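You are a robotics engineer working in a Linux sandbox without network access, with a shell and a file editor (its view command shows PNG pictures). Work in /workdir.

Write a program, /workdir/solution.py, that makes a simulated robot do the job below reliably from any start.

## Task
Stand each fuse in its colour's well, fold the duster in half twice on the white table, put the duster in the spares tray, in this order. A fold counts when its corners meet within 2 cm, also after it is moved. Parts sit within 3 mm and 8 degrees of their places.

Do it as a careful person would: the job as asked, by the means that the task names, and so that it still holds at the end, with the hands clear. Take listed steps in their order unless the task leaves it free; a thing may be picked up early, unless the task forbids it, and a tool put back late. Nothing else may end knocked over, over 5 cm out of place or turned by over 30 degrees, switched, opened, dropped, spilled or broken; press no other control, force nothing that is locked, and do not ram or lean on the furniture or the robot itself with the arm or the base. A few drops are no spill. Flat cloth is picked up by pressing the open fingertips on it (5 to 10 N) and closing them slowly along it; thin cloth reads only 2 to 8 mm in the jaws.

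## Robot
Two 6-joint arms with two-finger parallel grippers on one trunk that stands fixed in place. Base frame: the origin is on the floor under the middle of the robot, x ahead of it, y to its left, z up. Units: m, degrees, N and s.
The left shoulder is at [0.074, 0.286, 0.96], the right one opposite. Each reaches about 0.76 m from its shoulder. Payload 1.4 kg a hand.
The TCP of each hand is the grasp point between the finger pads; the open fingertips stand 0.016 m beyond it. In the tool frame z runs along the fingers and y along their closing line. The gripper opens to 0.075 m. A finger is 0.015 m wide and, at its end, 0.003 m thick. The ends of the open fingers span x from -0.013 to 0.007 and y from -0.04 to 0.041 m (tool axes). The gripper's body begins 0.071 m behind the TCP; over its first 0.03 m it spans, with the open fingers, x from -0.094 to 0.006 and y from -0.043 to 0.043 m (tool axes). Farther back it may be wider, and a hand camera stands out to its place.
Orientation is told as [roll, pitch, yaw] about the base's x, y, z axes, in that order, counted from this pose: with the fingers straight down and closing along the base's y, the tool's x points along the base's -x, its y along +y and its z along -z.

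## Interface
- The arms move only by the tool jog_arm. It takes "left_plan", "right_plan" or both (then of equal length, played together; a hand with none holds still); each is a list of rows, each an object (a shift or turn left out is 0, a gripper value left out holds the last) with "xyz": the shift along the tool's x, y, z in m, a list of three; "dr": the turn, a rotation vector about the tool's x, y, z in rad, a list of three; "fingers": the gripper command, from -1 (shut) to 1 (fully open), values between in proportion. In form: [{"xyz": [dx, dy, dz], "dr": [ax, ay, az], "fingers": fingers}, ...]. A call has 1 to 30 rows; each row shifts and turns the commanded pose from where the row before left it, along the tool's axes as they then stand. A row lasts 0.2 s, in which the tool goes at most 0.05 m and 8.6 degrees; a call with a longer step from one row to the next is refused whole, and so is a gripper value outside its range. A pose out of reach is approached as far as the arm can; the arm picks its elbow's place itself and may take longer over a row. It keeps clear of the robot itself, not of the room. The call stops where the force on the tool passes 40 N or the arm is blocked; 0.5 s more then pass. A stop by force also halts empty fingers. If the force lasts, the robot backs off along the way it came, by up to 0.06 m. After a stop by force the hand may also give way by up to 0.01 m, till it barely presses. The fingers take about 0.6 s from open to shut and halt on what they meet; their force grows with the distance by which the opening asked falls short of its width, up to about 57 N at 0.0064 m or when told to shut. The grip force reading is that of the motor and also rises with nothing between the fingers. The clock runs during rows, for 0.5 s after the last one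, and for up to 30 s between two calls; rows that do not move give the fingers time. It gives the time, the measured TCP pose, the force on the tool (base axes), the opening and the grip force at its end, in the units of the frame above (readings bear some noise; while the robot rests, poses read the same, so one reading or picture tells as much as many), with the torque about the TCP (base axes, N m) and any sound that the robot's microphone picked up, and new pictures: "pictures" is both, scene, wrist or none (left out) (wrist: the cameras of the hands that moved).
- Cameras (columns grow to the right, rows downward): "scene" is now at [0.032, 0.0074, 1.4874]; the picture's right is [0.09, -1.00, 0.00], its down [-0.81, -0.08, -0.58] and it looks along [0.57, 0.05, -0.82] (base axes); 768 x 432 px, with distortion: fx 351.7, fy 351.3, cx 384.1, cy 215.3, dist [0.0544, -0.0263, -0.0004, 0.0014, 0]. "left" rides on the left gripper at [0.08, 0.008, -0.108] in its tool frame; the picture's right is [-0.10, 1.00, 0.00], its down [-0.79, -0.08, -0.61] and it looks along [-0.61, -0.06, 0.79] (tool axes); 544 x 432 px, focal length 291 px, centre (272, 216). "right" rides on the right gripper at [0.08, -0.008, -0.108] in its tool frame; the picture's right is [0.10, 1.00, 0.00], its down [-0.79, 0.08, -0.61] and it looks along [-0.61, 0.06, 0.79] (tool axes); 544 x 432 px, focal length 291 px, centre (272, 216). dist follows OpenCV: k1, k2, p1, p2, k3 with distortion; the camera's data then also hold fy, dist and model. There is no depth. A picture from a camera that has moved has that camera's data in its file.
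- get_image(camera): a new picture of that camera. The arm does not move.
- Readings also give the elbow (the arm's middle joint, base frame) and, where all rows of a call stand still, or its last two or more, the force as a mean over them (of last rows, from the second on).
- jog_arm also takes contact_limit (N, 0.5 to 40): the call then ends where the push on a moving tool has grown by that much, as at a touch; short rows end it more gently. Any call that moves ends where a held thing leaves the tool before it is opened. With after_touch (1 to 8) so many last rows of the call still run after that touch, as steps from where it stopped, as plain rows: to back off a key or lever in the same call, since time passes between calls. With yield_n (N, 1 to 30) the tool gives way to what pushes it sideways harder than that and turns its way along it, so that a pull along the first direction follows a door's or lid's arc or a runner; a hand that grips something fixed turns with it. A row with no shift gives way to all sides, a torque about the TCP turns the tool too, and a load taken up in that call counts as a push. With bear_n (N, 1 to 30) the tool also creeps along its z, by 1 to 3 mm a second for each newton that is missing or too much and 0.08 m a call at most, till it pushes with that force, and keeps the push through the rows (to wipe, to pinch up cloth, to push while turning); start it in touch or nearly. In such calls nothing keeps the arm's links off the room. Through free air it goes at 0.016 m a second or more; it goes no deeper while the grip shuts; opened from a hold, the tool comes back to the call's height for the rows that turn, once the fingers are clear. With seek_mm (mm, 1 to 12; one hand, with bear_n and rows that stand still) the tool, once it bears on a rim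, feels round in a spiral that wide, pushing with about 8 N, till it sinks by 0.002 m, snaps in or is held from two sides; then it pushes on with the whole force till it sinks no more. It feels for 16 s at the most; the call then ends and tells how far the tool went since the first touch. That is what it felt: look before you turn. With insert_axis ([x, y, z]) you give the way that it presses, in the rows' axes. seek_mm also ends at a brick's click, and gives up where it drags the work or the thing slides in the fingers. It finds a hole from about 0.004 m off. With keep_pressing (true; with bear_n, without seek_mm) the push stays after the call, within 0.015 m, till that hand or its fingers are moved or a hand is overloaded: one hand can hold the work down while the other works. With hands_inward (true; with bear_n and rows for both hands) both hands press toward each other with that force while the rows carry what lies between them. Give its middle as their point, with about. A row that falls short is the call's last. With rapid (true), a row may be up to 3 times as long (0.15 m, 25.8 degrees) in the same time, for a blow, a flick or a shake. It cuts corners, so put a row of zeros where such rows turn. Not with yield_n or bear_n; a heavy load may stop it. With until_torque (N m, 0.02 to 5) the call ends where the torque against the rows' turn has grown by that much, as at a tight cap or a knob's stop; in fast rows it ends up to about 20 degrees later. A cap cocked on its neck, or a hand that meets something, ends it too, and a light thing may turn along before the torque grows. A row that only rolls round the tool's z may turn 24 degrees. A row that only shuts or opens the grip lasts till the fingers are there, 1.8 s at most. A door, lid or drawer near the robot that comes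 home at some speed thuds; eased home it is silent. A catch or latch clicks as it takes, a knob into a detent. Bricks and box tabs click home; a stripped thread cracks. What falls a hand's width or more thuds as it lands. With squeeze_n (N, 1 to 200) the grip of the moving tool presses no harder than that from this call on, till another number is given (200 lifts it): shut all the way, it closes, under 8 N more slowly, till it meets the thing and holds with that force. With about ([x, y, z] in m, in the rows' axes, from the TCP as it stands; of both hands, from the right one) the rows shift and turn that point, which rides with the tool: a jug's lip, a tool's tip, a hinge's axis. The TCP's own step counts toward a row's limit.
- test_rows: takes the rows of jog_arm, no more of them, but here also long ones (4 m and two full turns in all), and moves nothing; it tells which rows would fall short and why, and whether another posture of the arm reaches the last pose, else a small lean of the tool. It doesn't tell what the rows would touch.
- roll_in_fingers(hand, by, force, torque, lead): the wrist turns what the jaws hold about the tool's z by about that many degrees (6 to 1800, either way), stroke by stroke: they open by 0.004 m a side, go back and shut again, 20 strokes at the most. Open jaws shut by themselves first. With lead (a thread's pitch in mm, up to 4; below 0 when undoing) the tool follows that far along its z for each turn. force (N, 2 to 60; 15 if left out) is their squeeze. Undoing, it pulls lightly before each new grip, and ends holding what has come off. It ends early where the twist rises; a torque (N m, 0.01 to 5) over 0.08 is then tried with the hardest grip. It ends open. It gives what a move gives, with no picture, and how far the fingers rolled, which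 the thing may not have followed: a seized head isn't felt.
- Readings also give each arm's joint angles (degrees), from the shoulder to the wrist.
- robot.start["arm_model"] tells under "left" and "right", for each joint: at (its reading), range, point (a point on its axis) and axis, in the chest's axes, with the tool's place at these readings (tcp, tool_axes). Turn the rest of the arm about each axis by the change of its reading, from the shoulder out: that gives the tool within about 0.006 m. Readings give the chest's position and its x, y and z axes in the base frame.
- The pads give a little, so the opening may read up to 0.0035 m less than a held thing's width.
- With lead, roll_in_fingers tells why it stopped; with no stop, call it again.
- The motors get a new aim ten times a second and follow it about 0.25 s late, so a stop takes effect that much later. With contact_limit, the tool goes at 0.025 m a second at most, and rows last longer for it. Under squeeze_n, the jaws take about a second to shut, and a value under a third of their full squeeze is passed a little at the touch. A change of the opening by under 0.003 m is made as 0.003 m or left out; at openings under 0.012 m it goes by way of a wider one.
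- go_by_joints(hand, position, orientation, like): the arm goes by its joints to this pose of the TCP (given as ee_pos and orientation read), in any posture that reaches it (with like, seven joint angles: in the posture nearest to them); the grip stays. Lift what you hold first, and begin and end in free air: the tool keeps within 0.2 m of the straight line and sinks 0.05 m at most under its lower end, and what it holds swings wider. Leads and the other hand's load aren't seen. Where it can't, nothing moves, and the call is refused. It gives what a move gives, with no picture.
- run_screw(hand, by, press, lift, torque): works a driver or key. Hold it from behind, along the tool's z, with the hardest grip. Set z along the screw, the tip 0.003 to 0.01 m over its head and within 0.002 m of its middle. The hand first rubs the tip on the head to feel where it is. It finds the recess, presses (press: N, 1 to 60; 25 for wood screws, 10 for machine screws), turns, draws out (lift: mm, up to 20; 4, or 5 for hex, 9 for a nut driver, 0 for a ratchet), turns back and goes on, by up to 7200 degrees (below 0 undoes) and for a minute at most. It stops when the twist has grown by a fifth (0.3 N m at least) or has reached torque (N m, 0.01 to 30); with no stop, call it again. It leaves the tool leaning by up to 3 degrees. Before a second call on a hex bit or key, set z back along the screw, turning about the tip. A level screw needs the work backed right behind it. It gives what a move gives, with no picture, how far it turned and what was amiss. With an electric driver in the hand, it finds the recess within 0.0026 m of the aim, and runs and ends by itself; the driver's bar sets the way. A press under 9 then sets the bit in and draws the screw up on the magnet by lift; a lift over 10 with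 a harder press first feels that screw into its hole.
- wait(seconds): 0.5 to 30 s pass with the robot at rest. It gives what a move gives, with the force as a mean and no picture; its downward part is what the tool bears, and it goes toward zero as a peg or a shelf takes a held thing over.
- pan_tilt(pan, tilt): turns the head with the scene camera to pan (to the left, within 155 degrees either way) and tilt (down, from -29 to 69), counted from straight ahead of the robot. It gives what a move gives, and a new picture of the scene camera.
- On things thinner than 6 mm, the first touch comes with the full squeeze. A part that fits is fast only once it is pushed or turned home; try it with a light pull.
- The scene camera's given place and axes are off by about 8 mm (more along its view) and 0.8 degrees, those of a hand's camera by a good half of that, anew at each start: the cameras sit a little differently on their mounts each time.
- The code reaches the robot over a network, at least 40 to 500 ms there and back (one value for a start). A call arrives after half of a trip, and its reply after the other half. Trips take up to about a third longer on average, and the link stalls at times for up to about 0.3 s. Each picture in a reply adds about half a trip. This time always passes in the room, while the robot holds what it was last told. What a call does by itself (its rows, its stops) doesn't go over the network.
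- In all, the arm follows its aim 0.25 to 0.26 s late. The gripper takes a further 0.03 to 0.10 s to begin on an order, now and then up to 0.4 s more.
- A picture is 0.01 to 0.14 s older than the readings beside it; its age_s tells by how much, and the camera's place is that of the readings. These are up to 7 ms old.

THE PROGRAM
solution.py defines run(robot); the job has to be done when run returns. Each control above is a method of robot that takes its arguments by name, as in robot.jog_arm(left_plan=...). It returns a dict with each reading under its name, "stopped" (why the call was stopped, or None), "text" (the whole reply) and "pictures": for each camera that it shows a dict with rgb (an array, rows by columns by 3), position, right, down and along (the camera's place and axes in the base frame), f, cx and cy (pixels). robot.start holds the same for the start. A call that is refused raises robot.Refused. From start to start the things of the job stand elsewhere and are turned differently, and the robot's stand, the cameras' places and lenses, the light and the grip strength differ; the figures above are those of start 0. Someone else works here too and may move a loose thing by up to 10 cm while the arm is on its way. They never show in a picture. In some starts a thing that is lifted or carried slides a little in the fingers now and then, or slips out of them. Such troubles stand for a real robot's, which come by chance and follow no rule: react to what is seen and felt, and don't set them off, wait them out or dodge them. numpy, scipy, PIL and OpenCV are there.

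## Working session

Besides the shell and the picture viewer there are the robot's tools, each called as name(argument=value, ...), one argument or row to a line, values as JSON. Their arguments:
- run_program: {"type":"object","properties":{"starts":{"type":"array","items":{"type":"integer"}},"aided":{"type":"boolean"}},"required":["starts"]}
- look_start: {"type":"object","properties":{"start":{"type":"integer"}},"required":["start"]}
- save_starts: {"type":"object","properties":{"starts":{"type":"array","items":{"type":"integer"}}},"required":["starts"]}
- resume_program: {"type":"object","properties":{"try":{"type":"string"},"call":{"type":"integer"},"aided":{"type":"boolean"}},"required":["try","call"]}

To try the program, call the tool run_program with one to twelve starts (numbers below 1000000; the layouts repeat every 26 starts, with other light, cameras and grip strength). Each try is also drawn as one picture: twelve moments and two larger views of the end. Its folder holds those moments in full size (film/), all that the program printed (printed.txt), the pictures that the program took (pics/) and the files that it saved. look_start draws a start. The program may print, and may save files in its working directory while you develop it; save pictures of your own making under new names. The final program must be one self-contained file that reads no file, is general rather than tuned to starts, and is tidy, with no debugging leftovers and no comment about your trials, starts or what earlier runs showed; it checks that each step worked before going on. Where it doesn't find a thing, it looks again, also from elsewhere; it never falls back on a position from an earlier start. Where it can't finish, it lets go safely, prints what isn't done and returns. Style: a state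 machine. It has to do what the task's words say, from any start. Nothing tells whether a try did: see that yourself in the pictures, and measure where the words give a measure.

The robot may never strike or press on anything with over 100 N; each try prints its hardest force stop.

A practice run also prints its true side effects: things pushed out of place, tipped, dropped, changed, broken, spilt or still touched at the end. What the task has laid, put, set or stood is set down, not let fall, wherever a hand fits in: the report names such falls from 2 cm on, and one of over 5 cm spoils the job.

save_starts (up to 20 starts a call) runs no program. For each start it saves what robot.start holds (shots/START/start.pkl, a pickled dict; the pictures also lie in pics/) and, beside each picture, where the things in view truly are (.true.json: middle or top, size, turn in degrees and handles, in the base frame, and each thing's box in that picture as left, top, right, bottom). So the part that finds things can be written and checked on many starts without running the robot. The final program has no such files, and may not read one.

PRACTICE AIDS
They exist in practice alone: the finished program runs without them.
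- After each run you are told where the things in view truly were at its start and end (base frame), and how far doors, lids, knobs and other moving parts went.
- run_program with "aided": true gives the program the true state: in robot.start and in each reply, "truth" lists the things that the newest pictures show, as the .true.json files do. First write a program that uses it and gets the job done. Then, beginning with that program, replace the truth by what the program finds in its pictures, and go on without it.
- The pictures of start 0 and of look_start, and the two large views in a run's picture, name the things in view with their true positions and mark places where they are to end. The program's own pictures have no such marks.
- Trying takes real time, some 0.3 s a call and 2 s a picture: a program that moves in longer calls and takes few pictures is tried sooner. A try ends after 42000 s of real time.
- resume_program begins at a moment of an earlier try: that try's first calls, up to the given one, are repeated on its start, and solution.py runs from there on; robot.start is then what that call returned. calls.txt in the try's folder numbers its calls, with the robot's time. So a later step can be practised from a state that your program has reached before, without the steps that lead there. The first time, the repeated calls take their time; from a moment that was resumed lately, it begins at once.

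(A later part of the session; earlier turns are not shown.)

```bash
cd /workdir && cat src/a_geom.py src/c_rig.py src/d_cloth_vision.py dev/balls.py
```

```text
"""Stand the fuses in their wells, fold the duster twice and lay it in the spares tray.

The job is a state machine (class Job, at the end). Both arms and all three cameras are first
calibrated against the coloured rings of the wells, so that everything afterwards is measured
and commanded in one frame, which is the base frame as far as it can be told.
"""
import collections
import copy
import itertools

import cv2
import numpy as np
from scipy import ndimage
from scipy.spatial.transform import Rotation

HANDS = ('left', 'right')
COLOURS = ('green', 'red', 'blue', 'yellow', 'white')
UP = np.array([0.0, 0.0, 1.0])

# The robot (m).
ARM_BASE = {'left': np.array([0.06, 0.3, 0.96]), 'right': np.array([0.06, -0.3, 0.96])}
SHOULDER_OFFSET, UPPER_ARM, FOREARM, WRIST_LINK = 0.02, 0.264, 0.2523, 0.0735
ELBOW_STRAIGHT = 13.76                        # the elbow's reading when the arm is straight
WRIST_IN_TOOL = np.array([-0.044, 0.0, -0.167])
CAMERA_IN_TOOL = np.array([0.08, 0.0, -0.108])
FINGER_END = 0.016                            # from the TCP to the fingertips
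OPEN_APEXES = np.array([[0.0046, -0.0398, 0.0158], [0.0046, 0.0398, 0.0158]])  # as the camera sees
FULL_OPENING = 0.075
STAND_FRONT, STAND_TOP = 0.175, 0.92          # the plate that carries the arms

# The things (m).
FUSE_LENGTH, FUSE_CAP, FUSE_BEVEL = 0.058, 0.014, 0.0003
FUSE_RADIUS, FUSE_BODY, FUSE_DOT = 0.011, 0.0108, 0.005     # radii of caps, body and coloured dot
RING_RADIUS, WELL_RADIUS, WELL_PITCH = 0.0211, 0.012, 0.051
WELL_TOP, WELL_FLOOR = 0.0222, 0.004          # over the table
TRAY_FRONT, TRAY_BACK, TRAY_HALF_WIDTH, TRAY_HEIGHT = -0.033, 0.287, 0.128, 0.03  # from the wells
TRAY_BAY = 0.158                              # from the wells to the middle of the duster's bay


class Trouble(Exception):
    """A step that cannot be finished."""


# ---------------------------------------------------------------------------------- geometry

def unit(v):
    v = np.asarray(v, float)
    return v / max(np.linalg.norm(v), 1e-12)


def flat(v):
    return np.asarray(v, float) * [1, 1, 0]


def gap(a, b):
    """The level distance between two points."""
    return float(np.linalg.norm(flat(a) - flat(b)))


def at_level(p, z):
    return np.array([p[0], p[1], z])


def toward(degrees):
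    return np.array([np.cos(np.radians(degrees)), np.sin(np.radians(degrees)), 0.0])


def heading(v):
    return float(np.degrees(np.arctan2(v[1], v[0])))


def wrapped(degrees, period=360):
    return (degrees + period / 2) % period - period / 2


def turn(vector):
    return Rotation.from_rotvec(vector).as_matrix()


def turn_between(start, end):
    """The rotation vector, in base axes, that takes one set of axes to another."""
    return Rotation.from_matrix(end @ start.T).as_rotvec()


def axes_of(roll, pitch, yaw):
    return Rotation.from_euler('xyz', [roll, pitch, yaw], degrees=True).as_matrix() * [-1, 1, -1]


def tool(yaw, lean=0.0, bearing=None):
    """Tool axes, fingers down and turned by yaw, then leaned to point toward the bearing."""
    bearing = yaw if bearing is None else bearing
    return turn(-np.radians(lean) * toward(bearing + 90)) @ axes_of(0, 0, yaw)


def posture(hand, position, axes):
    """Joint angles (degrees), joint axes and points on them for a TCP pose."""
    wrist = position + axes @ WRIST_IN_TOOL
    out = unit(flat(wrist - ARM_BASE[hand]))
    side = np.cross(UP, out)
    link = unit(axes[:, 2] - side * (axes[:, 2] @ side))
    shoulder = ARM_BASE[hand] + SHOULDER_OFFSET * out
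    knuckle = wrist - WRIST_LINK * link
    span = knuckle - shoulder
    cosine = (span @ span - UPPER_ARM ** 2 - FOREARM ** 2) / (2 * UPPER_ARM * FOREARM)
    bend = np.arccos(np.clip(cosine, -1, 1))
    lift = np.arctan2(span @ out, span[2]) - np.arctan2(FOREARM * np.sin(bend),
                                                       UPPER_ARM + FOREARM * np.cos(bend))
    elbow = shoulder + UPPER_ARM * (np.sin(lift) * out + np.cos(lift) * UP)
    pitch = np.arctan2(link @ out, link[2]) % (2 * np.pi) - lift - bend
    across = np.cross(side, link)
    roll = np.arctan2(np.cross(across, axes[:, 0]) @ axes[:, 2], across @ axes[:, 0])
    angles = np.degrees([np.arctan2(out[1], out[0]), lift, bend, pitch,
                         np.arcsin(axes[:, 2] @ side), roll])
    angles[2:4] += [ELBOW_STRAIGHT, -ELBOW_STRAIGHT]
    return (angles, np.array([UP, side, side, side, -across, axes[:, 2]]),
            np.array([ARM_BASE[hand], shoulder, elbow, knuckle, wrist, wrist]))


def reachable(hand, position, axes, elbow=38):
    """Whether the arm takes this pose with its joints off their ends, and clear of its stand."""
    q = posture(hand, position, axes)[0]
    if not (q[1] < 110 and elbow < q[2] < 166 and abs(q[3]) < 83 and abs(q[4]) < 75
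            and abs(q[5]) < 112):
        return False
    body = [CAMERA_IN_TOOL] + [[x, y, -0.085] for x in (-0.075, -0.01) for y in (-0.04, 0.04)]
    points = position + np.array(body) @ axes.T
    return bool(np.all((points[:, 0] > STAND_FRONT + 0.03) | (points[:, 2] > STAND_TOP + 0.03)))


def least_lean(hand, position, yaw, bearing=None, first=0, last=80):
    """The most upright tool axes with which the hand gets there, or None."""
    for lean in range(first, last + 1, 2):
        if reachable(hand, position, tool(yaw, lean, bearing)):
            return tool(yaw, lean, bearing)
    return None


class View:
    """A picture with its camera's pose and lens."""

    def __init__(self, picture):
        self.rgb, self.edges = picture['rgb'], None
        self.position = np.array(picture['position'], float)
        u, _, vt = np.linalg.svd(np.array([picture[k] for k in ('right', 'down', 'along')]).T)
        self.axes = u @ vt
        self.focal = np.array([picture['f'], picture.get('fy', picture['f'])])
        self.centre = np.array([picture['cx'], picture['cy']]) - 0.5
        self.dist = np.array(picture.get('dist', np.zeros(5)), float)

    def moved(self, shift, rotation, pivot=None):
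        pivot = self.position if pivot is None else pivot
        other, matrix = copy.copy(self), turn(rotation)
        other.position = pivot + shift + matrix @ (self.position - pivot)
        other.axes = matrix @ self.axes
        return other

    def distorted(self, n):
        k1, k2, p1, p2, k3 = self.dist
        x, y = n[..., 0], n[..., 1]
        r2 = np.minimum(x * x + y * y, 2.0)
        gain = 1 + r2 * (k1 + r2 * (k2 + r2 * k3))
        return np.stack([x * gain + 2 * p1 * x * y + p2 * (r2 + 2 * x * x),
                         y * gain + 2 * p2 * x * y + p1 * (r2 + 2 * y * y)], -1)

    def project(self, points):
        local = (np.asarray(points) - self.position) @ self.axes
        n = local[..., :2] / np.maximum(local[..., 2:], 1e-3)
        return (self.distorted(n) if self.dist.any() else n) * self.focal + self.centre

    def rays(self, pixels):
        n = seen = (np.asarray(pixels, float) - self.centre) / self.focal
        for _ in range(5 if self.dist.any() else 0):
            n = n + seen - self.distorted(n)
        return np.concatenate([n, np.ones_like(n[..., :1])], -1) @ self.axes.T

    def on_level(self, pixels, z):
        rays = self.rays(pixels)
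        return self.position + rays * (z - self.position[2]) / np.minimum(rays[..., 2:], -1e-3)

    def shows(self, points, margin=0):
        pixels, size = self.project(points), np.array(self.rgb.shape[1::-1])
        return np.all((pixels >= margin) & (pixels <= size - 1 - margin), -1)

    def sample(self, points, image=None):
        """The picture's values (or those of an image of its size) at some points in space."""
        pixels = self.project(points).astype(np.float32)
        grid = pixels.reshape(1, -1, 2) if pixels.ndim < 3 else pixels
        values = cv2.remap(self.rgb if image is None else image, grid, None, cv2.INTER_LINEAR,
                           borderMode=cv2.BORDER_REPLICATE)
        return values.reshape(pixels.shape[:-1] + values.shape[2:])


class Plan:
    """A level grid of points, onto which pictures are laid to be seen from straight above."""

    def __init__(self, middle, half, cell):
        self.cell, self.origin = cell, np.asarray(middle, float) - [half, half, 0]
        steps = np.arange(int(round(2 * half / cell)) + 1)
        self.points = self.point(np.stack(np.meshgrid(steps, steps), -1))

    def point(self, cells):
        cells = np.asarray(cells, float)
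        return self.origin + self.cell * np.concatenate([cells, 0 * cells[..., :1]], -1)

    def cells(self, points):
        return (np.asarray(points) - self.origin)[..., :2] / self.cell


class Tray:
    """The spares tray, placed by its middle well; its depth runs away from the wells."""

    def __init__(self, origin, yaw, order):
        self.origin, self.yaw, self.order = np.asarray(origin, float), float(yaw), list(order)
        self.table = self.origin[2] - WELL_TOP

    def point(self, depth, left, height=0.0):
        return (self.origin + depth * toward(self.yaw) + left * toward(self.yaw + 90)
                + (height - WELL_TOP) * UP)

    def local(self, points):
        offset = np.asarray(points) - self.origin
        return offset @ toward(self.yaw), offset @ toward(self.yaw + 90)

    def well(self, colour):
        return self.point(0, WELL_PITCH * (2 - self.order.index(colour)), WELL_TOP)

    def clearance(self, points):
        """How far points lie outside the tray's outline (below zero: inside)."""
        depth, left = self.local(points)
        return np.maximum(np.maximum(TRAY_FRONT - depth, depth - TRAY_BACK),
                          np.abs(left) - TRAY_HALF_WIDTH)


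# ------------------------------------------------------------------------------------ the robot

class ArmModel:
    """Where a hand and its camera truly are, given what the motors read.

    The errors are the six joints' offsets, and the camera's shift and turn on its mount."""
    SPREAD = np.array([0.012] * 3 + [0.03, 0.03, 0.035] + [0.004] * 3 + [0.006] * 3)
    SAG = np.array([0, 0.018, 0.022, 0.03, 0, 0])     # rad per kg m of load on a joint

    def __init__(self, hand, errors=np.zeros(12)):
        self.hand, self.errors = hand, errors

    def levers(self, position, axes):
        """What each joint's turn does to the tool, and how far each joint sags."""
        _, joints, points = posture(self.hand, position, axes)
        masses = ((0.9, points[2], 2), (0.7, points[3], 3), (0.9, points[4] + 0.06 * axes[:, 2], 6))
        load = sum(mass * (np.cross(place - points, -UP) * joints).sum(1) * (np.arange(6) < after)
                   for mass, place, after in masses)
        return np.cross(joints, position - points), joints, self.SAG * load

    def correction(self, levers):
        shifts, turns, sag = levers
        return (self.errors[:6] + sag) @ shifts, (self.errors[:6] + sag) @ turns

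    def true_pose(self, position, axes):
        shift, rotation = self.correction(self.levers(position, axes))
        return position + shift, turn(rotation) @ axes

    def reading_for(self, position, axes):
        reading = position, axes
        for _ in range(2):
            shift, rotation = self.correction(self.levers(*reading))
            reading = position - shift, turn(-rotation) @ axes
        return reading

    def mounted(self, view, axes):
        return view.moved(axes @ self.errors[6:9], axes @ self.errors[9:])

    def true_view(self, view, position, axes, levers=None):
        levers = self.levers(position, axes) if levers is None else levers
        return self.mounted(view, axes).moved(*self.correction(levers), position)


def calibrate(shots, tips, scene, tray):
    """Fit both arms' errors, the scene camera's and the tray's place to views of the rings.

    shots: (hand, view, TCP as read, axes as read, rings); tips: for each hand, one of its shots
    with the pixels of its open fingertips; scene: (view, rings). Gives the arms' models, the
    scene camera's errors, the tray, and the misfit that is left in the worst view, in pixels."""
    spread = np.concatenate([ArmModel.SPREAD, ArmModel.SPREAD, [0.008] * 3, [0.012] * 3,
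                             [0.1, 0.1, 0.1, 10]])
    levers = [ArmModel(hand).levers(position, axes) for hand, _, position, axes, _ in shots]

    def unpack(x):
        return ({'left': ArmModel('left', x[:12]), 'right': ArmModel('right', x[12:24])}, x[24:30],
                Tray(tray.origin + x[30:33], tray.yaw + x[33], tray.order))

    def misfits(x):
        models, head, placed = unpack(x)
        parts = [ring_misfit(models[hand].true_view(view, position, axes, lever), rings, placed)
                 for (hand, view, position, axes, rings), lever in zip(shots, levers)]
        parts.append(ring_misfit(scene[0].moved(head[:3], head[3:]), scene[1], placed))
        for hand, (view, position, axes, pixels) in tips.items():
            seen = models[hand].mounted(view, axes).project(position + OPEN_APEXES @ axes.T)
            parts.append(3 * (seen - pixels).ravel())
        return parts

    x = np.zeros(len(spread))
    for scale, rounds in ((100, 3), (8, 2), (1.5, 4)):
        x = robust_fit(lambda x: np.concatenate([*misfits(x), x / spread]), x, spread, scale, rounds)
    return *unpack(x), max(np.abs(part).mean() for part in misfits(x)[:len(shots)])


class Rig:
    """The robot, moved and read in the calibrated frame.

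    Friction holds each joint back from its command by up to its play. The rig keeps count of this
    slack and takes it up wherever a joint has to turn round."""
    PLAY = np.radians([0.2, 0.75, 0.58, 0.6, 0.35, 0.35])

    def __init__(self, robot):
        self.robot, self.reply = robot, robot.start
        self.models = {hand: ArmModel(hand) for hand in HANDS}
        self.head_errors = np.zeros(6)
        self.aim = {hand: (self.reading(hand), np.zeros(6)) for hand in HANDS}

    def reading(self, hand):
        return np.array(self.reply[hand + '_ee_pos']), axes_of(*self.reply[hand + '_orientation'])

    def pose(self, hand):
        return self.models[hand].true_pose(*self.reading(hand))

    def opening(self, hand):
        return self.reply[hand + '_grip_width']

    def picture(self, camera):
        """A new picture, with the camera's place as the robot tells it."""
        reply = self.robot.get_image(camera=camera)
        self.reply = {**self.reply, **reply}
        return View(reply['pictures'][camera])

    def look(self, camera):
        view = self.picture(camera)
        if camera == 'scene':
            return view.moved(self.head_errors[:3], self.head_errors[3:])
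        return self.models[camera].true_view(view, *self.reading(camera))

    def jog(self, plans, **options):
        """Play rows; tells whether all of them ran."""
        for first in range(0, len(next(iter(plans.values()))), 30):
            rows = {hand + '_plan': plan[first:first + 30] for hand, plan in plans.items()}
            self.reply = self.robot.jog_arm(**rows, **options)
            cut = bool(self.reply['stopped']) or 'out of reach' in self.reply['text']
            if cut or 'bear_n' in options:
                self.aim.update({hand: (self.reading(hand), np.zeros(6)) for hand in plans})
            if cut:
                return False
        return True

    def rows(self, hand, poses):
        """The rows that lead a hand through poses (as read), from the first of them on."""
        angles = np.radians([posture(hand, *pose)[0] for pose in poses])
        aim, slack = self.aim[hand]
        slack = np.clip(slack + np.radians(posture(hand, *aim)[0]) - angles[0], -self.PLAY, self.PLAY)
        rows, sent = [], None
        for pose, change in zip(poses, np.diff(angles, axis=0, prepend=angles[:1])):
            slack = np.clip(slack + np.clip(8 * change, -self.PLAY, self.PLAY), -self.PLAY, self.PLAY)
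            command = jointed(hand, *pose, slack)
            if sent:
                rows.append({'xyz': ((command[0] - sent[0]) @ sent[1]).tolist(),
                             'dr': (turn_between(sent[1], command[1]) @ sent[1]).tolist()})
            sent = command
        self.aim[hand] = poses[-1], slack
        return rows

    def move(self, routes, step=0.034, opening=None, onward=False, **options):
        """Lead hands through poses, leg by leg together; tells whether they got through.

        A move starts from where a hand is, which takes out what it missed by; or, onward, from
        where it was last sent, which keeps the pull or push that it has."""
        paths = {hand: [self.aim[hand][0] if onward else self.reading(hand)] for hand in routes}
        for leg in zip(*routes.values()):
            ways = {}
            for hand, pose in zip(routes, leg):
                start, goal = paths[hand][-1], self.models[hand].reading_for(*pose)
                ways[hand] = start, goal[0] - start[0], turn_between(start[1], goal[1])
            count = 1 + int(max(max(np.linalg.norm(shift) / step, np.linalg.norm(rotation) / 0.11)
                                for _, shift, rotation in ways.values()))
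            for hand, (start, shift, rotation) in ways.items():
                paths[hand] += [(start[0] + share * shift, turn(share * rotation) @ start[1])
                                for share in np.arange(1, count + 1) / count]
        plans = {hand: self.rows(hand, path) for hand, path in paths.items()}
        if opening is not None:
            for plan in plans.values():
                plan[0]['fingers'] = fingers(opening)
        return self.jog(plans, **options)

    def shift(self, hand, by, **options):
        position, axes = self.pose(hand)
        return self.move({hand: [(position + by, axes)]}, **options)

    def arrive(self, goals, within=0.002, passes=3):
        """Lower hands onto poses; tells whether they are now that near.

        Every joint comes from the side that it would go on from, so that a hand stays true
        further down. A hand that misses comes again, with the miss taken off."""
        for _ in range(passes):
            routes = {}
            for hand, goal in goals.items():
                shifts, turns, _ = self.models[hand].levers(*goal)
                rates = np.linalg.solve(np.hstack([shifts, turns]).T, [*-UP, 0, 0, 0])
                routes[hand] = [jointed(hand, *goal, np.where(rates < -0.1, 2, -2) * self.PLAY), goal]
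            if not self.move(routes, step=0.006):
                return False
            misses = {hand: self.pose(hand)[0] - goal[0] for hand, goal in goals.items()}
            note('   arrive', {hand: 1e3 * miss for hand, miss in misses.items()},
                 [np.degrees(turn_between(self.pose(h)[1], goals[h][1])).round(1) for h in goals])
            goals = {hand: goal for hand, goal in goals.items()
                     if np.linalg.norm(misses[hand] * [1, 1, 0.4]) > within
                     or np.linalg.norm(turn_between(self.pose(hand)[1], goal[1])) > 0.02}
            if not goals:
                return True
        return False

    def route(self, hand, position, axes, level):
        """Poses that lead up to a level, across, and down to a pose, all within reach."""
        start, first = self.pose(hand)
        rotation = turn_between(first, axes)
        count = 1 + int(max(gap(start, position) / 0.06, np.linalg.norm(rotation) / 0.3))
        way = []
        for share in np.linspace(0, 1, count + 1):
            point = start + share * (position - start)
            way.append(within_reach(hand, at_level(point, max(point[2], level)),
                                    turn(share * rotation) @ first))
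        if start[2] > level - 0.01:
            way.pop(0)
        if position[2] >= level:
            way.pop()
        return way + [(position, axes)]

    def travel(self, goals, level, **options):
        """Take hands to poses through free air, no lower on the way than a level."""
        routes = {hand: self.route(hand, *goal, level) for hand, goal in goals.items()}
        legs = max(len(route) for route in routes.values())
        return self.move({hand: route + route[-1:] * (legs - len(route))
                          for hand, route in routes.items()}, **options)

    def grip(self, hands, opening, **options):
        self.jog({hand: [{'fingers': fingers(opening)}] for hand in hands}, **options)


def jointed(hand, position, axes, changes):
    """A pose after small changes (rad) of the joints."""
    _, joints, points = posture(hand, position, axes)
    return position + changes @ np.cross(joints, position - points), turn(changes @ joints) @ axes


def fingers(opening):
    return float(np.clip(2 * opening / FULL_OPENING - 1, -1, 1))


def within_reach(hand, position, axes):
    """This pose, or else the nearest one within reach that is leaned outward or lies higher."""
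    side = np.cross(unit(flat(position - ARM_BASE[hand])), UP)
    options = sorted(itertools.product(range(0, 61, 4), (0, 0.02, 0.04, 0.06, 0.08)),
                     key=lambda option: option[0] + 300 * option[1])
    for lean, rise in options:
        pose = position + rise * UP, turn(np.radians(lean) * side) @ axes
        if reachable(hand, *pose, elbow=30):
            return pose
    return position, axes


def viewpoint(hand, target, axes, distance, lowest, slant=17):
    """A pose, near these axes, whose camera sees a target at a slant (degrees) to the fingers."""
    sight = CAMERA_IN_TOOL + distance * toward(90 + slant)[[0, 2, 1]]
    side = np.cross(unit(flat(target - ARM_BASE[hand])), UP)
    for lean in sorted(range(-12, 70, 3), key=abs):
        leaned = turn(np.radians(lean) * side) @ axes
        position = target - leaned @ sight
        position[2] = max(position[2], lowest)
        if reachable(hand, position, leaned):
            return position, leaned
    return None




# ------------------------------------------------------------------------------------ the duster

class Corner:
    """A square corner of the duster's outline: its tip, the way that it points, and how plain it is."""

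    def __init__(self, tip, bearing, plainness=1.0):
        self.tip, self.bearing, self.plainness = np.asarray(tip, float), float(bearing), plainness

    def inside(self, depth):
        return self.tip - depth * toward(self.bearing)


class Outline:
    """The duster as one picture shows it, laid onto a level plane."""

    def __init__(self, view, middle, half=0.45, cell=0.0015):
        self.plan = Plan(middle, half, cell)
        self.rgb, self.seen = view.sample(self.plan.points), view.shows(self.plan.points, 2)
        red, green, blue = np.moveaxis(view.rgb.astype(np.float32), 2, 0)
        orange = ndimage.binary_dilation(colour_masks(view.rgb)['orange'] & (blue < 0.7 * red))
        warmth = view.sample(self.plan.points, (red - blue) * orange) * self.seen
        plain = cv2.dilate(warmth, np.ones((7, 7), np.uint8))
        labels, count = ndimage.label((warmth > 0.5 * plain) & (warmth > 25))
        sizes = np.bincount(labels.ravel(), minlength=2)[1:]
        self.mask = ndimage.binary_fill_holes(labels == 1 + sizes.argmax())
        self.area = self.mask.sum() * cell ** 2
        rims = cv2.findContours(self.mask.astype(np.uint8), cv2.RETR_EXTERNAL, cv2.CHAIN_APPROX_NONE)[0]
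        cells = rims[0][:, 0] if rims else np.zeros((0, 2), int)
        self.rim = self.plan.point(cells)
        self.edge = self.rim[ndimage.binary_erosion(self.seen, iterations=3)[cells[:, 1], cells[:, 0]]]

    def corners(self, side=0.03):
        """The places where two straight edges of this length meet squarely, the plainest first."""
        count, found = int(side / self.plan.cell), []
        if len(self.rim) < 6 * count:
            return found
        before, after = np.roll(self.rim, count, 0) - self.rim, np.roll(self.rim, -count, 0) - self.rim
        bend = np.arctan2(np.cross(before, after)[:, 2], (before * after).sum(1)) % (2 * np.pi)
        for index in np.nonzero((bend == ndimage.minimum_filter1d(bend, count, mode='wrap'))
                                & (bend < 2.2))[0]:
            lines = []
            for way in (-1, 1):
                points = self.rim[(index + way * np.arange(3, count + 1)) % len(self.rim), :2]
                _, spread, axes = np.linalg.svd(points - points.mean(0), full_matrices=False)
                along = axes[0] * np.sign(axes[0] @ (points[-1] - points[0]))
                lines.append((points.mean(0), along, spread[1] / np.sqrt(len(points))))
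            (first, one, rough), (second, other, rougher) = lines
            angle = np.degrees(np.arccos(np.clip(one @ other, -1, 1)))
            if abs(angle - 90) < 35:
                tip = first + one * np.linalg.solve(np.array([one, -other]).T, second - first)[0]
                tip = at_level(tip, self.rim[0, 2])
                misfit = np.array([(angle - 90) / 20, rough / 0.0012, rougher / 0.0012,
                                   gap(tip, self.rim[index]) / 0.006])
                found.append(Corner(tip, heading(-one - other), np.exp(-0.5 * misfit @ misfit)))
        return sorted(found, key=lambda corner: -corner.plainness)

    def square_corner(self, guess, reach=0.06):
        """The corner near a guess, as its two edges place it, even if its tip is bent; or None."""
        rim = self.edge[np.linalg.norm(flat(self.edge - guess.tip), axis=1) < reach]
        if len(rim) < 20:
            return None
        tip = rim[np.argmax(rim @ toward(guess.bearing))]
        normals = toward(guess.bearing + 45), toward(guess.bearing - 45)
        for _ in range(2):
            for normal, along in (normals, normals[::-1]):
                out, back = (self.edge - tip) @ normal, (tip - self.edge) @ along
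                edge = out[(back > 0.008) & (back < 0.032) & (np.abs(out) < 0.014)]
                if len(edge) < 0.012 / self.plan.cell:
                    return None
                tip = tip + np.median(edge) * normal
        return Corner(tip, guess.bearing)
HAND_BALLS = np.array([[x, y, -0.09, 0.022] for x in (-0.075, -0.045, -0.012) for y in (-0.03, 0, 0.03)]
                      + [[-0.044, 0, -0.13, 0.035], [-0.044, 0, -0.17, 0.035], [0.085, 0, -0.115, 0.028],
                         [0.03, 0, -0.13, 0.015], [0, 0, 0, 0.012], [-0.015, 0, -0.04, 0.022]])
def balls(hand, position, axes):
    _, _, points = posture(hand, position, axes)
    arm = np.linspace(points[3], points[2], 5)
    return np.vstack([np.c_[position + HAND_BALLS[:, :3] @ axes.T, HAND_BALLS[:, 3]], np.c_[arm, np.full(5, 0.04)]])
def clearance(left, right):
    a, b = balls('left', *left), balls('right', *right)
    return (np.linalg.norm(a[:, None, :3] - b[:, :3], axis=2) - a[:, 3:] - b[:, 3]).min()
```

run_program(
  starts=[53,55,56,57,58,61,63,64,66,70,71,84],
  aided=true,
)

```text
start 53: the program ran to its end; ended at 228 s after 108 calls; force stops 0; side effects: kit cloth is still touched; picture: runs/036_start53/film.png
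truly, at the start (base frame, m): green spare fuse middle [0.306, -0.33, 0.769], turned -76.0 degrees; red spare fuse middle [0.301, -0.127, 0.769], turned -52.0 degrees; blue spare fuse middle [0.342, -0.467, 0.769], turned -68.0 degrees; yellow spare fuse middle [0.304, -0.233, 0.769], turned -93.0 degrees; white spare fuse middle [0.323, -0.42, 0.769], turned -92.0 degrees; duster middle [0.469, 0.184, 0.762], its own corners [[0.407, 0.269, 0.741], [0.392, 0.139, 0.768], [0.453, 0.082, 0.741], [0.573, 0.306, 0.741]], 29% lying open; white table top [0.533, -0.021, 0.74], turned -81.0 degrees; spares tray top [0.574, -0.318, 0.744], turned -81.0 degrees; spares tray middle [0.544, -0.323, 0.755], turned -81.0 degrees
truly, at the end (base frame, m): green spare fuse middle [0.306, -0.33, 0.769], turned -76.0 degrees; red spare fuse middle [0.301, -0.127, 0.769], turned -52.0 degrees; blue spare fuse middle [0.342, -0.467, 0.769], turned -68.0 degrees; yellow spare fuse middle [0.304, -0.233, 0.769], turned -93.0 degrees; white spare fuse middle [0.323, -0.42, 0.769], turned -92.0 degrees; duster middle [0.469, 0.161, 0.742], its own corners [[0.342, 0.334, 0.743], [0.394, 0.017, 0.752], [0.426, -0.029, 0.741], [0.415, 0.338, 0.741]], 57% lying open; white table top [0.533, -0.021, 0.74], turned -81.0 degrees; spares tray middle [0.544, -0.323, 0.755], turned -81.0 degrees
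Not done: stand the fuses in their wells; fold the duster twice; put the duster in the tray

start 55: the program ran to its end; ended at 209 s after 111 calls; force stops 0; side effects: kit cloth is still touched; picture: runs/036_start55/film.png
truly, at the start (base frame, m): green spare fuse middle [0.298, -0.284, 0.769], turned -94.0 degrees; red spare fuse middle [0.269, -0.168, 0.769], turned -86.0 degrees; blue spare fuse middle [0.311, -0.423, 0.769], turned -100.0 degrees; yellow spare fuse middle [0.285, -0.218, 0.769], turned -92.0 degrees; white spare fuse middle [0.3, -0.333, 0.769], turned -75.0 degrees; duster middle [0.479, 0.199, 0.762], its own corners [[0.423, 0.288, 0.741], [0.398, 0.16, 0.768], [0.455, 0.098, 0.741], [0.591, 0.313, 0.741]], 29% lying open; white table top [0.527, -0.01, 0.74], turned -86.0 degrees; spares tray top [0.545, -0.309, 0.744], turned -86.0 degrees; spares tray middle [0.515, -0.312, 0.755], turned -86.0 degrees
truly, at the end (base frame, m): green spare fuse middle [0.298, -0.284, 0.769], turned -94.0 degrees; red spare fuse middle [0.269, -0.168, 0.769], turned -86.0 degrees; blue spare fuse middle [0.311, -0.423, 0.769], turned -100.0 degrees; yellow spare fuse middle [0.285, -0.218, 0.769], turned -92.0 degrees; white spare fuse middle [0.3, -0.333, 0.769], turned -75.0 degrees; duster middle [0.437, 0.146, 0.743], its own corners [[0.331, 0.319, 0.749], [0.388, -0.003, 0.757], [0.393, 0.002, 0.742], [0.342, 0.323, 0.748]], 49% lying open; white table top [0.527, -0.01, 0.74], turned -86.0 degrees; spares tray middle [0.515, -0.312, 0.755], turned -86.0 degrees
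Not done: stand the fuses in their wells; fold the duster twice; put the duster in the tray

start 56: the program ran to its end; ended at 239 s after 133 calls; force stops 0; side effects: none; picture: runs/036_start56/film.png
truly, at the start (base frame, m): green spare fuse middle [0.323, -0.283, 0.769], turned -110.0 degrees; red spare fuse middle [0.284, -0.19, 0.769], turned -66.0 degrees; blue spare fuse middle [0.373, -0.461, 0.769], turned -56.0 degrees; yellow spare fuse middle [0.292, -0.111, 0.769], turned -104.0 degrees; white spare fuse middle [0.33, -0.337, 0.769], turned -80.0 degrees; duster middle [0.428, 0.215, 0.762], its own corners [[0.36, 0.296, 0.741], [0.353, 0.166, 0.768], [0.418, 0.112, 0.741], [0.524, 0.343, 0.741]], 29% lying open; white table top [0.504, 0.014, 0.74], turned -78.0 degrees; spares tray top [0.563, -0.28, 0.744], turned -78.0 degrees; spares tray middle [0.532, -0.286, 0.755], turned -78.0 degrees
truly, at the end (base frame, m): green spare fuse middle [0.323, -0.283, 0.769], turned -110.0 degrees; red spare fuse middle [0.284, -0.19, 0.769], turned -66.0 degrees; blue spare fuse middle [0.373, -0.461, 0.769], turned -56.0 degrees; yellow spare fuse middle [0.291, -0.111, 0.769], turned -104.0 degrees; white spare fuse middle [0.33, -0.337, 0.769], turned -80.0 degrees; duster middle [0.417, 0.113, 0.748], its own corners [[0.325, 0.17, 0.743], [0.334, 0.225, 0.741], [0.343, 0.199, 0.745], [0.332, 0.167, 0.741]], 27% lying open; white table top [0.504, 0.014, 0.74], turned -78.0 degrees; spares tray top [0.563, -0.28, 0.744], turned -78.0 degrees; spares tray middle [0.532, -0.286, 0.755], turned -78.0 degrees
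Not done: stand the fuses in their wells; fold the duster twice; put the duster in the tray

start 57: the program ran to its end; ended at 234 s after 132 calls; force stops 0; side effects: none; picture: runs/036_start57/film.png
truly, at the start (base frame, m): green spare fuse middle [0.278, -0.343, 0.769], turned -86.0 degrees; red spare fuse middle [0.401, -0.155, 0.769], turned -119.0 degrees; blue spare fuse middle [0.302, -0.462, 0.769], turned -82.0 degrees; yellow spare fuse middle [0.286, -0.249, 0.769], turned -69.0 degrees; white spare fuse middle [0.277, -0.414, 0.769], turned -82.0 degrees; duster middle [0.454, 0.16, 0.762], its own corners [[0.396, 0.248, 0.741], [0.374, 0.119, 0.768], [0.433, 0.059, 0.741], [0.563, 0.277, 0.741]], 29% lying open; white table top [0.508, -0.048, 0.74], turned -84.0 degrees; spares tray top [0.534, -0.346, 0.744], turned -84.0 degrees; spares tray middle [0.503, -0.35, 0.755], turned -84.0 degrees
truly, at the end (base frame, m): green spare fuse middle [0.278, -0.343, 0.769], turned -86.0 degrees; red spare fuse middle [0.401, -0.155, 0.769], turned -119.0 degrees; blue spare fuse middle [0.302, -0.462, 0.769], turned -82.0 degrees; yellow spare fuse middle [0.286, -0.249, 0.769], turned -69.0 degrees; white spare fuse middle [0.277, -0.414, 0.769], turned -82.0 degrees; duster middle [0.525, 0.154, 0.748], its own corners [[0.364, 0.102, 0.741], [0.375, 0.102, 0.751], [0.559, 0.17, 0.744], [0.629, 0.016, 0.761]], 37% lying open; white table top [0.508, -0.048, 0.74], turned -84.0 degrees; spares tray top [0.534, -0.346, 0.744], turned -84.0 degrees; spares tray middle [0.503, -0.35, 0.755], turned -84.0 degrees
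Not done: stand the fuses in their wells; fold the duster twice; put the duster in the tray

start 58: the program ran to its end; ended at 207 s after 134 calls; force stops 0; side effects: none; picture: runs/036_start58/film.png
truly, at the start (base frame, m): green spare fuse middle [0.244, -0.33, 0.769], turned -75.0 degrees; red spare fuse middle [0.279, -0.18, 0.769], turned -113.0 degrees; blue spare fuse middle [0.249, -0.452, 0.769], turned -67.0 degrees; yellow spare fuse middle [0.251, -0.22, 0.769], turned -80.0 degrees; white spare fuse middle [0.25, -0.405, 0.769], turned -85.0 degrees; duster middle [0.451, 0.155, 0.762], its own corners [[0.396, 0.244, 0.741], [0.37, 0.117, 0.768], [0.426, 0.054, 0.741], [0.565, 0.267, 0.741]], 29% lying open; white table top [0.497, -0.055, 0.74], turned -86.0 degrees; spares tray top [0.511, -0.355, 0.744], turned -86.0 degrees; spares tray middle [0.48, -0.357, 0.755], turned -86.0 degrees
truly, at the end (base frame, m): green spare fuse middle [0.244, -0.33, 0.769], turned -75.0 degrees; red spare fuse middle [0.279, -0.18, 0.769], turned -113.0 degrees; blue spare fuse middle [0.249, -0.452, 0.769], turned -67.0 degrees; yellow spare fuse middle [0.251, -0.22, 0.769], turned -80.0 degrees; white spare fuse middle [0.25, -0.405, 0.769], turned -85.0 degrees; duster middle [0.428, 0.136, 0.744], its own corners [[0.354, 0.216, 0.742], [0.345, 0.25, 0.741], [0.351, 0.242, 0.744], [0.351, 0.211, 0.742]], 28% lying open; white table top [0.497, -0.055, 0.74], turned -86.0 degrees; spares tray top [0.511, -0.355, 0.744], turned -86.0 degrees; spares tray middle [0.48, -0.357, 0.755], turned -86.0 degrees
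Not done: stand the fuses in their wells; fold the duster twice; put the duster in the tray

start 61: the program ran to its end; ended at 192 s after 108 calls; force stops 0; side effects: none; picture: runs/036_start61/film.png
truly, at the start (base frame, m): green spare fuse middle [0.271, -0.331, 0.769], turned -81.0 degrees; red spare fuse middle [0.283, -0.128, 0.769], turned -116.0 degrees; blue spare fuse middle [0.303, -0.453, 0.769], turned -103.0 degrees; yellow spare fuse middle [0.261, -0.198, 0.769], turned -113.0 degrees; white spare fuse middle [0.301, -0.408, 0.769], turned -74.0 degrees; duster middle [0.437, 0.182, 0.762], its own corners [[0.375, 0.267, 0.741], [0.359, 0.138, 0.768], [0.42, 0.08, 0.741], [0.541, 0.303, 0.741]], 29% lying open; white table top [0.5, -0.023, 0.74], turned -82.0 degrees; spares tray top [0.538, -0.321, 0.744], turned -82.0 degrees; spares tray middle [0.508, -0.325, 0.755], turned -82.0 degrees
truly, at the end (base frame, m): green spare fuse middle [0.271, -0.331, 0.769], turned -81.0 degrees; red spare fuse middle [0.283, -0.128, 0.769], turned -116.0 degrees; blue spare fuse middle [0.303, -0.453, 0.769], turned -103.0 degrees; yellow spare fuse middle [0.261, -0.198, 0.769], turned -113.0 degrees; white spare fuse middle [0.301, -0.408, 0.769], turned -74.0 degrees; duster middle [0.479, 0.186, 0.743], its own corners [[0.361, 0.364, 0.742], [0.37, 0.016, 0.741], [0.415, 0.022, 0.741], [0.469, 0.374, 0.741]], 60% lying open; white table top [0.5, -0.023, 0.74], turned -82.0 degrees; spares tray top [0.538, -0.321, 0.744], turned -82.0 degrees; spares tray middle [0.508, -0.325, 0.755], turned -82.0 degrees
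Stopped: blocked
Not done: stand the fuses in their wells; fold the duster twice; put the duster in the tray

start 63: the program ran to its end; ended at 270 s after 166 calls; force stops 0; side effects: none; picture: runs/036_start63/film.png
truly, at the start (base frame, m): green spare fuse middle [0.34, -0.308, 0.769], turned -90.0 degrees; red spare fuse middle [0.375, -0.114, 0.769], turned -90.0 degrees; blue spare fuse middle [0.396, -0.472, 0.769], turned -76.0 degrees; yellow spare fuse middle [0.33, -0.229, 0.769], turned -88.0 degrees; white spare fuse middle [0.348, -0.383, 0.769], turned -77.0 degrees; duster middle [0.446, 0.207, 0.762], its own corners [[0.376, 0.285, 0.741], [0.373, 0.155, 0.768], [0.44, 0.104, 0.741], [0.538, 0.338, 0.741]], 29% lying open; white table top [0.529, 0.009, 0.74], turned -76.0 degrees; spares tray top [0.597, -0.283, 0.744], turned -76.0 degrees; spares tray middle [0.567, -0.291, 0.755], turned -76.0 degrees
truly, at the end (base frame, m): green spare fuse middle [0.34, -0.308, 0.769], turned -90.0 degrees; red spare fuse middle [0.334, -0.156, 0.751], turned -48.0 degrees; blue spare fuse middle [0.396, -0.472, 0.769], turned -76.0 degrees; yellow spare fuse middle [0.33, -0.229, 0.769], turned -88.0 degrees; white spare fuse middle [0.348, -0.383, 0.769], turned -77.0 degrees; duster middle [0.501, 0.121, 0.746], its own corners [[0.459, 0.031, 0.741], [0.425, -0.002, 0.749], [0.458, 0.009, 0.741], [0.471, 0.038, 0.746]], 31% lying open; white table top [0.529, 0.009, 0.74], turned -76.0 degrees; spares tray top [0.597, -0.283, 0.744], turned -76.0 degrees; spares tray middle [0.567, -0.291, 0.755], turned -76.0 degrees
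Not done: stand the fuses in their wells; fold the duster twice; put the duster in the tray

start 64: the program ran to its end; ended at 220 s after 133 calls; force stops 0; side effects: none; picture: runs/036_start64/film.png
truly, at the start (base frame, m): green spare fuse middle [0.278, -0.248, 0.769], turned -93.0 degrees; red spare fuse middle [0.289, -0.133, 0.769], turned -97.0 degrees; blue spare fuse middle [0.327, -0.425, 0.769], turned -71.0 degrees; yellow spare fuse middle [0.294, -0.201, 0.769], turned -89.0 degrees; white spare fuse middle [0.289, -0.311, 0.769], turned -88.0 degrees; duster middle [0.431, 0.251, 0.762], its own corners [[0.367, 0.334, 0.741], [0.355, 0.205, 0.768], [0.417, 0.148, 0.741], [0.533, 0.374, 0.741]], 29% lying open; white table top [0.499, 0.047, 0.74], turned -80.0 degrees; spares tray top [0.545, -0.249, 0.744], turned -80.0 degrees; spares tray middle [0.514, -0.254, 0.755], turned -80.0 degrees
truly, at the end (base frame, m): green spare fuse middle [0.278, -0.248, 0.769], turned -93.0 degrees; red spare fuse middle [0.289, -0.133, 0.769], turned -97.0 degrees; blue spare fuse middle [0.327, -0.425, 0.769], turned -71.0 degrees; yellow spare fuse middle [0.294, -0.201, 0.769], turned -89.0 degrees; white spare fuse middle [0.289, -0.311, 0.769], turned -88.0 degrees; duster middle [0.405, 0.129, 0.744], its own corners [[0.317, 0.197, 0.742], [0.315, 0.235, 0.741], [0.325, 0.226, 0.752], [0.318, 0.189, 0.741]], 29% lying open; white table top [0.499, 0.047, 0.74], turned -80.0 degrees; spares tray top [0.545, -0.249, 0.744], turned -80.0 degrees; spares tray middle [0.514, -0.254, 0.755], turned -80.0 degrees
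Not done: stand the fuses in their wells; fold the duster twice; put the duster in the tray

start 66: the program ran to its end; ended at 224 s after 135 calls; force stops 0; side effects: none; picture: runs/036_start66/film.png
truly, at the start (base frame, m): green spare fuse middle [0.334, -0.312, 0.769], turned -83.0 degrees; red spare fuse middle [0.346, -0.11, 0.769], turned -68.0 degrees; blue spare fuse middle [0.347, -0.473, 0.769], turned -62.0 degrees; yellow spare fuse middle [0.302, -0.183, 0.769], turned -58.0 degrees; white spare fuse middle [0.328, -0.248, 0.769], turned -64.0 degrees; duster middle [0.449, 0.201, 0.762], its own corners [[0.383, 0.283, 0.741], [0.373, 0.154, 0.768], [0.437, 0.098, 0.741], [0.548, 0.327, 0.741]], 29% lying open; white table top [0.521, -0.001, 0.74], turned -79.0 degrees; spares tray top [0.574, -0.296, 0.744], turned -79.0 degrees; spares tray middle [0.543, -0.302, 0.755], turned -79.0 degrees
truly, at the end (base frame, m): green spare fuse middle [0.334, -0.312, 0.769], turned -83.0 degrees; red spare fuse middle [0.31, -0.123, 0.751], turned -63.0 degrees; blue spare fuse middle [0.347, -0.473, 0.769], turned -62.0 degrees; yellow spare fuse middle [0.302, -0.183, 0.769], turned -58.0 degrees; white spare fuse middle [0.328, -0.248, 0.769], turned -64.0 degrees; duster middle [0.451, 0.139, 0.748], its own corners [[0.356, 0.179, 0.742], [0.367, 0.231, 0.755], [0.374, 0.225, 0.745], [0.357, 0.174, 0.741]], 26% lying open; white table top [0.521, -0.001, 0.74], turned -79.0 degrees; spares tray top [0.574, -0.296, 0.744], turned -79.0 degrees; spares tray middle [0.543, -0.302, 0.755], turned -79.0 degrees
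Not done: stand the fuses in their wells; fold the duster twice; put the duster in the tray

start 70: the program ran to its end; ended at 253 s after 133 calls; force stops 0; side effects: none; picture: runs/036_start70/film.png
truly, at the start (base frame, m): green spare fuse middle [0.299, -0.283, 0.769], turned -80.0 degrees; red spare fuse middle [0.252, -0.119, 0.769], turned -88.0 degrees; blue spare fuse middle [0.326, -0.393, 0.769], turned -78.0 degrees; yellow spare fuse middle [0.278, -0.201, 0.769], turned -99.0 degrees; white spare fuse middle [0.311, -0.342, 0.769], turned -83.0 degrees; duster middle [0.422, 0.238, 0.762], its own corners [[0.356, 0.319, 0.741], [0.347, 0.189, 0.768], [0.411, 0.135, 0.741], [0.52, 0.364, 0.741]], 29% lying open; white table top [0.496, 0.036, 0.74], turned -79.0 degrees; spares tray top [0.551, -0.259, 0.744], turned -79.0 degrees; spares tray middle [0.521, -0.265, 0.755], turned -79.0 degrees
truly, at the end (base frame, m): green spare fuse middle [0.299, -0.283, 0.769], turned -80.0 degrees; red spare fuse middle [0.252, -0.119, 0.769], turned -88.0 degrees; blue spare fuse middle [0.326, -0.393, 0.769], turned -78.0 degrees; yellow spare fuse middle [0.278, -0.201, 0.769], turned -99.0 degrees; white spare fuse middle [0.311, -0.342, 0.769], turned -83.0 degrees; duster middle [0.427, 0.129, 0.744], its own corners [[0.339, 0.194, 0.742], [0.333, 0.231, 0.741], [0.353, 0.217, 0.756], [0.341, 0.188, 0.741]], 28% lying open; white table top [0.496, 0.036, 0.74], turned -79.0 degrees; spares tray top [0.551, -0.259, 0.744], turned -79.0 degrees; spares tray middle [0.521, -0.265, 0.755], turned -79.0 degrees
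Not done: stand the fuses in their wells; fold the duster twice; put the duster in the tray

start 71: the program ran to its end; ended at 260 s after 137 calls; force stops 0; side effects: none; picture: runs/036_start71/film.png
truly, at the start (base frame, m): green spare fuse middle [0.291, -0.306, 0.769], turned -87.0 degrees; red spare fuse middle [0.353, -0.138, 0.769], turned -96.0 degrees; blue spare fuse middle [0.422, -0.507, 0.769], turned -84.0 degrees; yellow spare fuse middle [0.283, -0.181, 0.769], turned -100.0 degrees; white spare fuse middle [0.318, -0.396, 0.769], turned -75.0 degrees; duster middle [0.466, 0.178, 0.762], its own corners [[0.407, 0.265, 0.741], [0.388, 0.136, 0.768], [0.448, 0.077, 0.741], [0.573, 0.297, 0.741]], 29% lying open; white table top [0.525, -0.028, 0.74], turned -83.0 degrees; spares tray top [0.558, -0.326, 0.744], turned -83.0 degrees; spares tray middle [0.527, -0.33, 0.755], turned -83.0 degrees
truly, at the end (base frame, m): green spare fuse middle [0.291, -0.306, 0.769], turned -87.0 degrees; red spare fuse middle [0.353, -0.138, 0.769], turned -96.0 degrees; blue spare fuse middle [0.422, -0.507, 0.769], turned -84.0 degrees; yellow spare fuse middle [0.283, -0.181, 0.769], turned -100.0 degrees; white spare fuse middle [0.318, -0.396, 0.769], turned -75.0 degrees; duster middle [0.43, 0.161, 0.748], its own corners [[0.323, 0.097, 0.741], [0.319, 0.089, 0.748], [0.324, 0.117, 0.743], [0.433, 0.043, 0.745]], 30% lying open; white table top [0.525, -0.028, 0.74], turned -83.0 degrees; spares tray top [0.558, -0.326, 0.744], turned -83.0 degrees; spares tray middle [0.527, -0.33, 0.755], turned -83.0 degrees
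Not done: stand the fuses in their wells; fold the duster twice; put the duster in the tray

start 84: the program ran to its end; ended at 232 s after 133 calls; force stops 0; side effects: none; picture: runs/036_start84/film.png
truly, at the start (base frame, m): green spare fuse middle [0.244, -0.33, 0.769], turned -75.0 degrees; red spare fuse middle [0.279, -0.18, 0.769], turned -113.0 degrees; blue spare fuse middle [0.249, -0.452, 0.769], turned -67.0 degrees; yellow spare fuse middle [0.251, -0.22, 0.769], turned -80.0 degrees; white spare fuse middle [0.25, -0.405, 0.769], turned -85.0 degrees; duster middle [0.451, 0.155, 0.762], its own corners [[0.396, 0.244, 0.741], [0.37, 0.117, 0.768], [0.426, 0.054, 0.741], [0.565, 0.267, 0.741]], 29% lying open; white table top [0.497, -0.055, 0.74], turned -86.0 degrees; spares tray top [0.511, -0.355, 0.744], turned -86.0 degrees; spares tray middle [0.48, -0.357, 0.755], turned -86.0 degrees
truly, at the end (base frame, m): green spare fuse middle [0.244, -0.33, 0.769], turned -75.0 degrees; red spare fuse middle [0.279, -0.18, 0.769], turned -113.0 degrees; blue spare fuse middle [0.249, -0.452, 0.769], turned -67.0 degrees; yellow spare fuse middle [0.251, -0.22, 0.769], turned -80.0 degrees; white spare fuse middle [0.25, -0.405, 0.769], turned -85.0 degrees; duster middle [0.435, 0.114, 0.744], its own corners [[0.344, 0.181, 0.741], [0.346, 0.219, 0.741], [0.353, 0.209, 0.748], [0.347, 0.173, 0.741]], 29% lying open; white table top [0.497, -0.055, 0.74], turned -86.0 degrees; spares tray top [0.511, -0.355, 0.744], turned -86.0 degrees; spares tray middle [0.48, -0.357, 0.755], turned -86.0 degrees
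Not done: stand the fuses in their wells; fold the duster twice; put the duster in the tray
```

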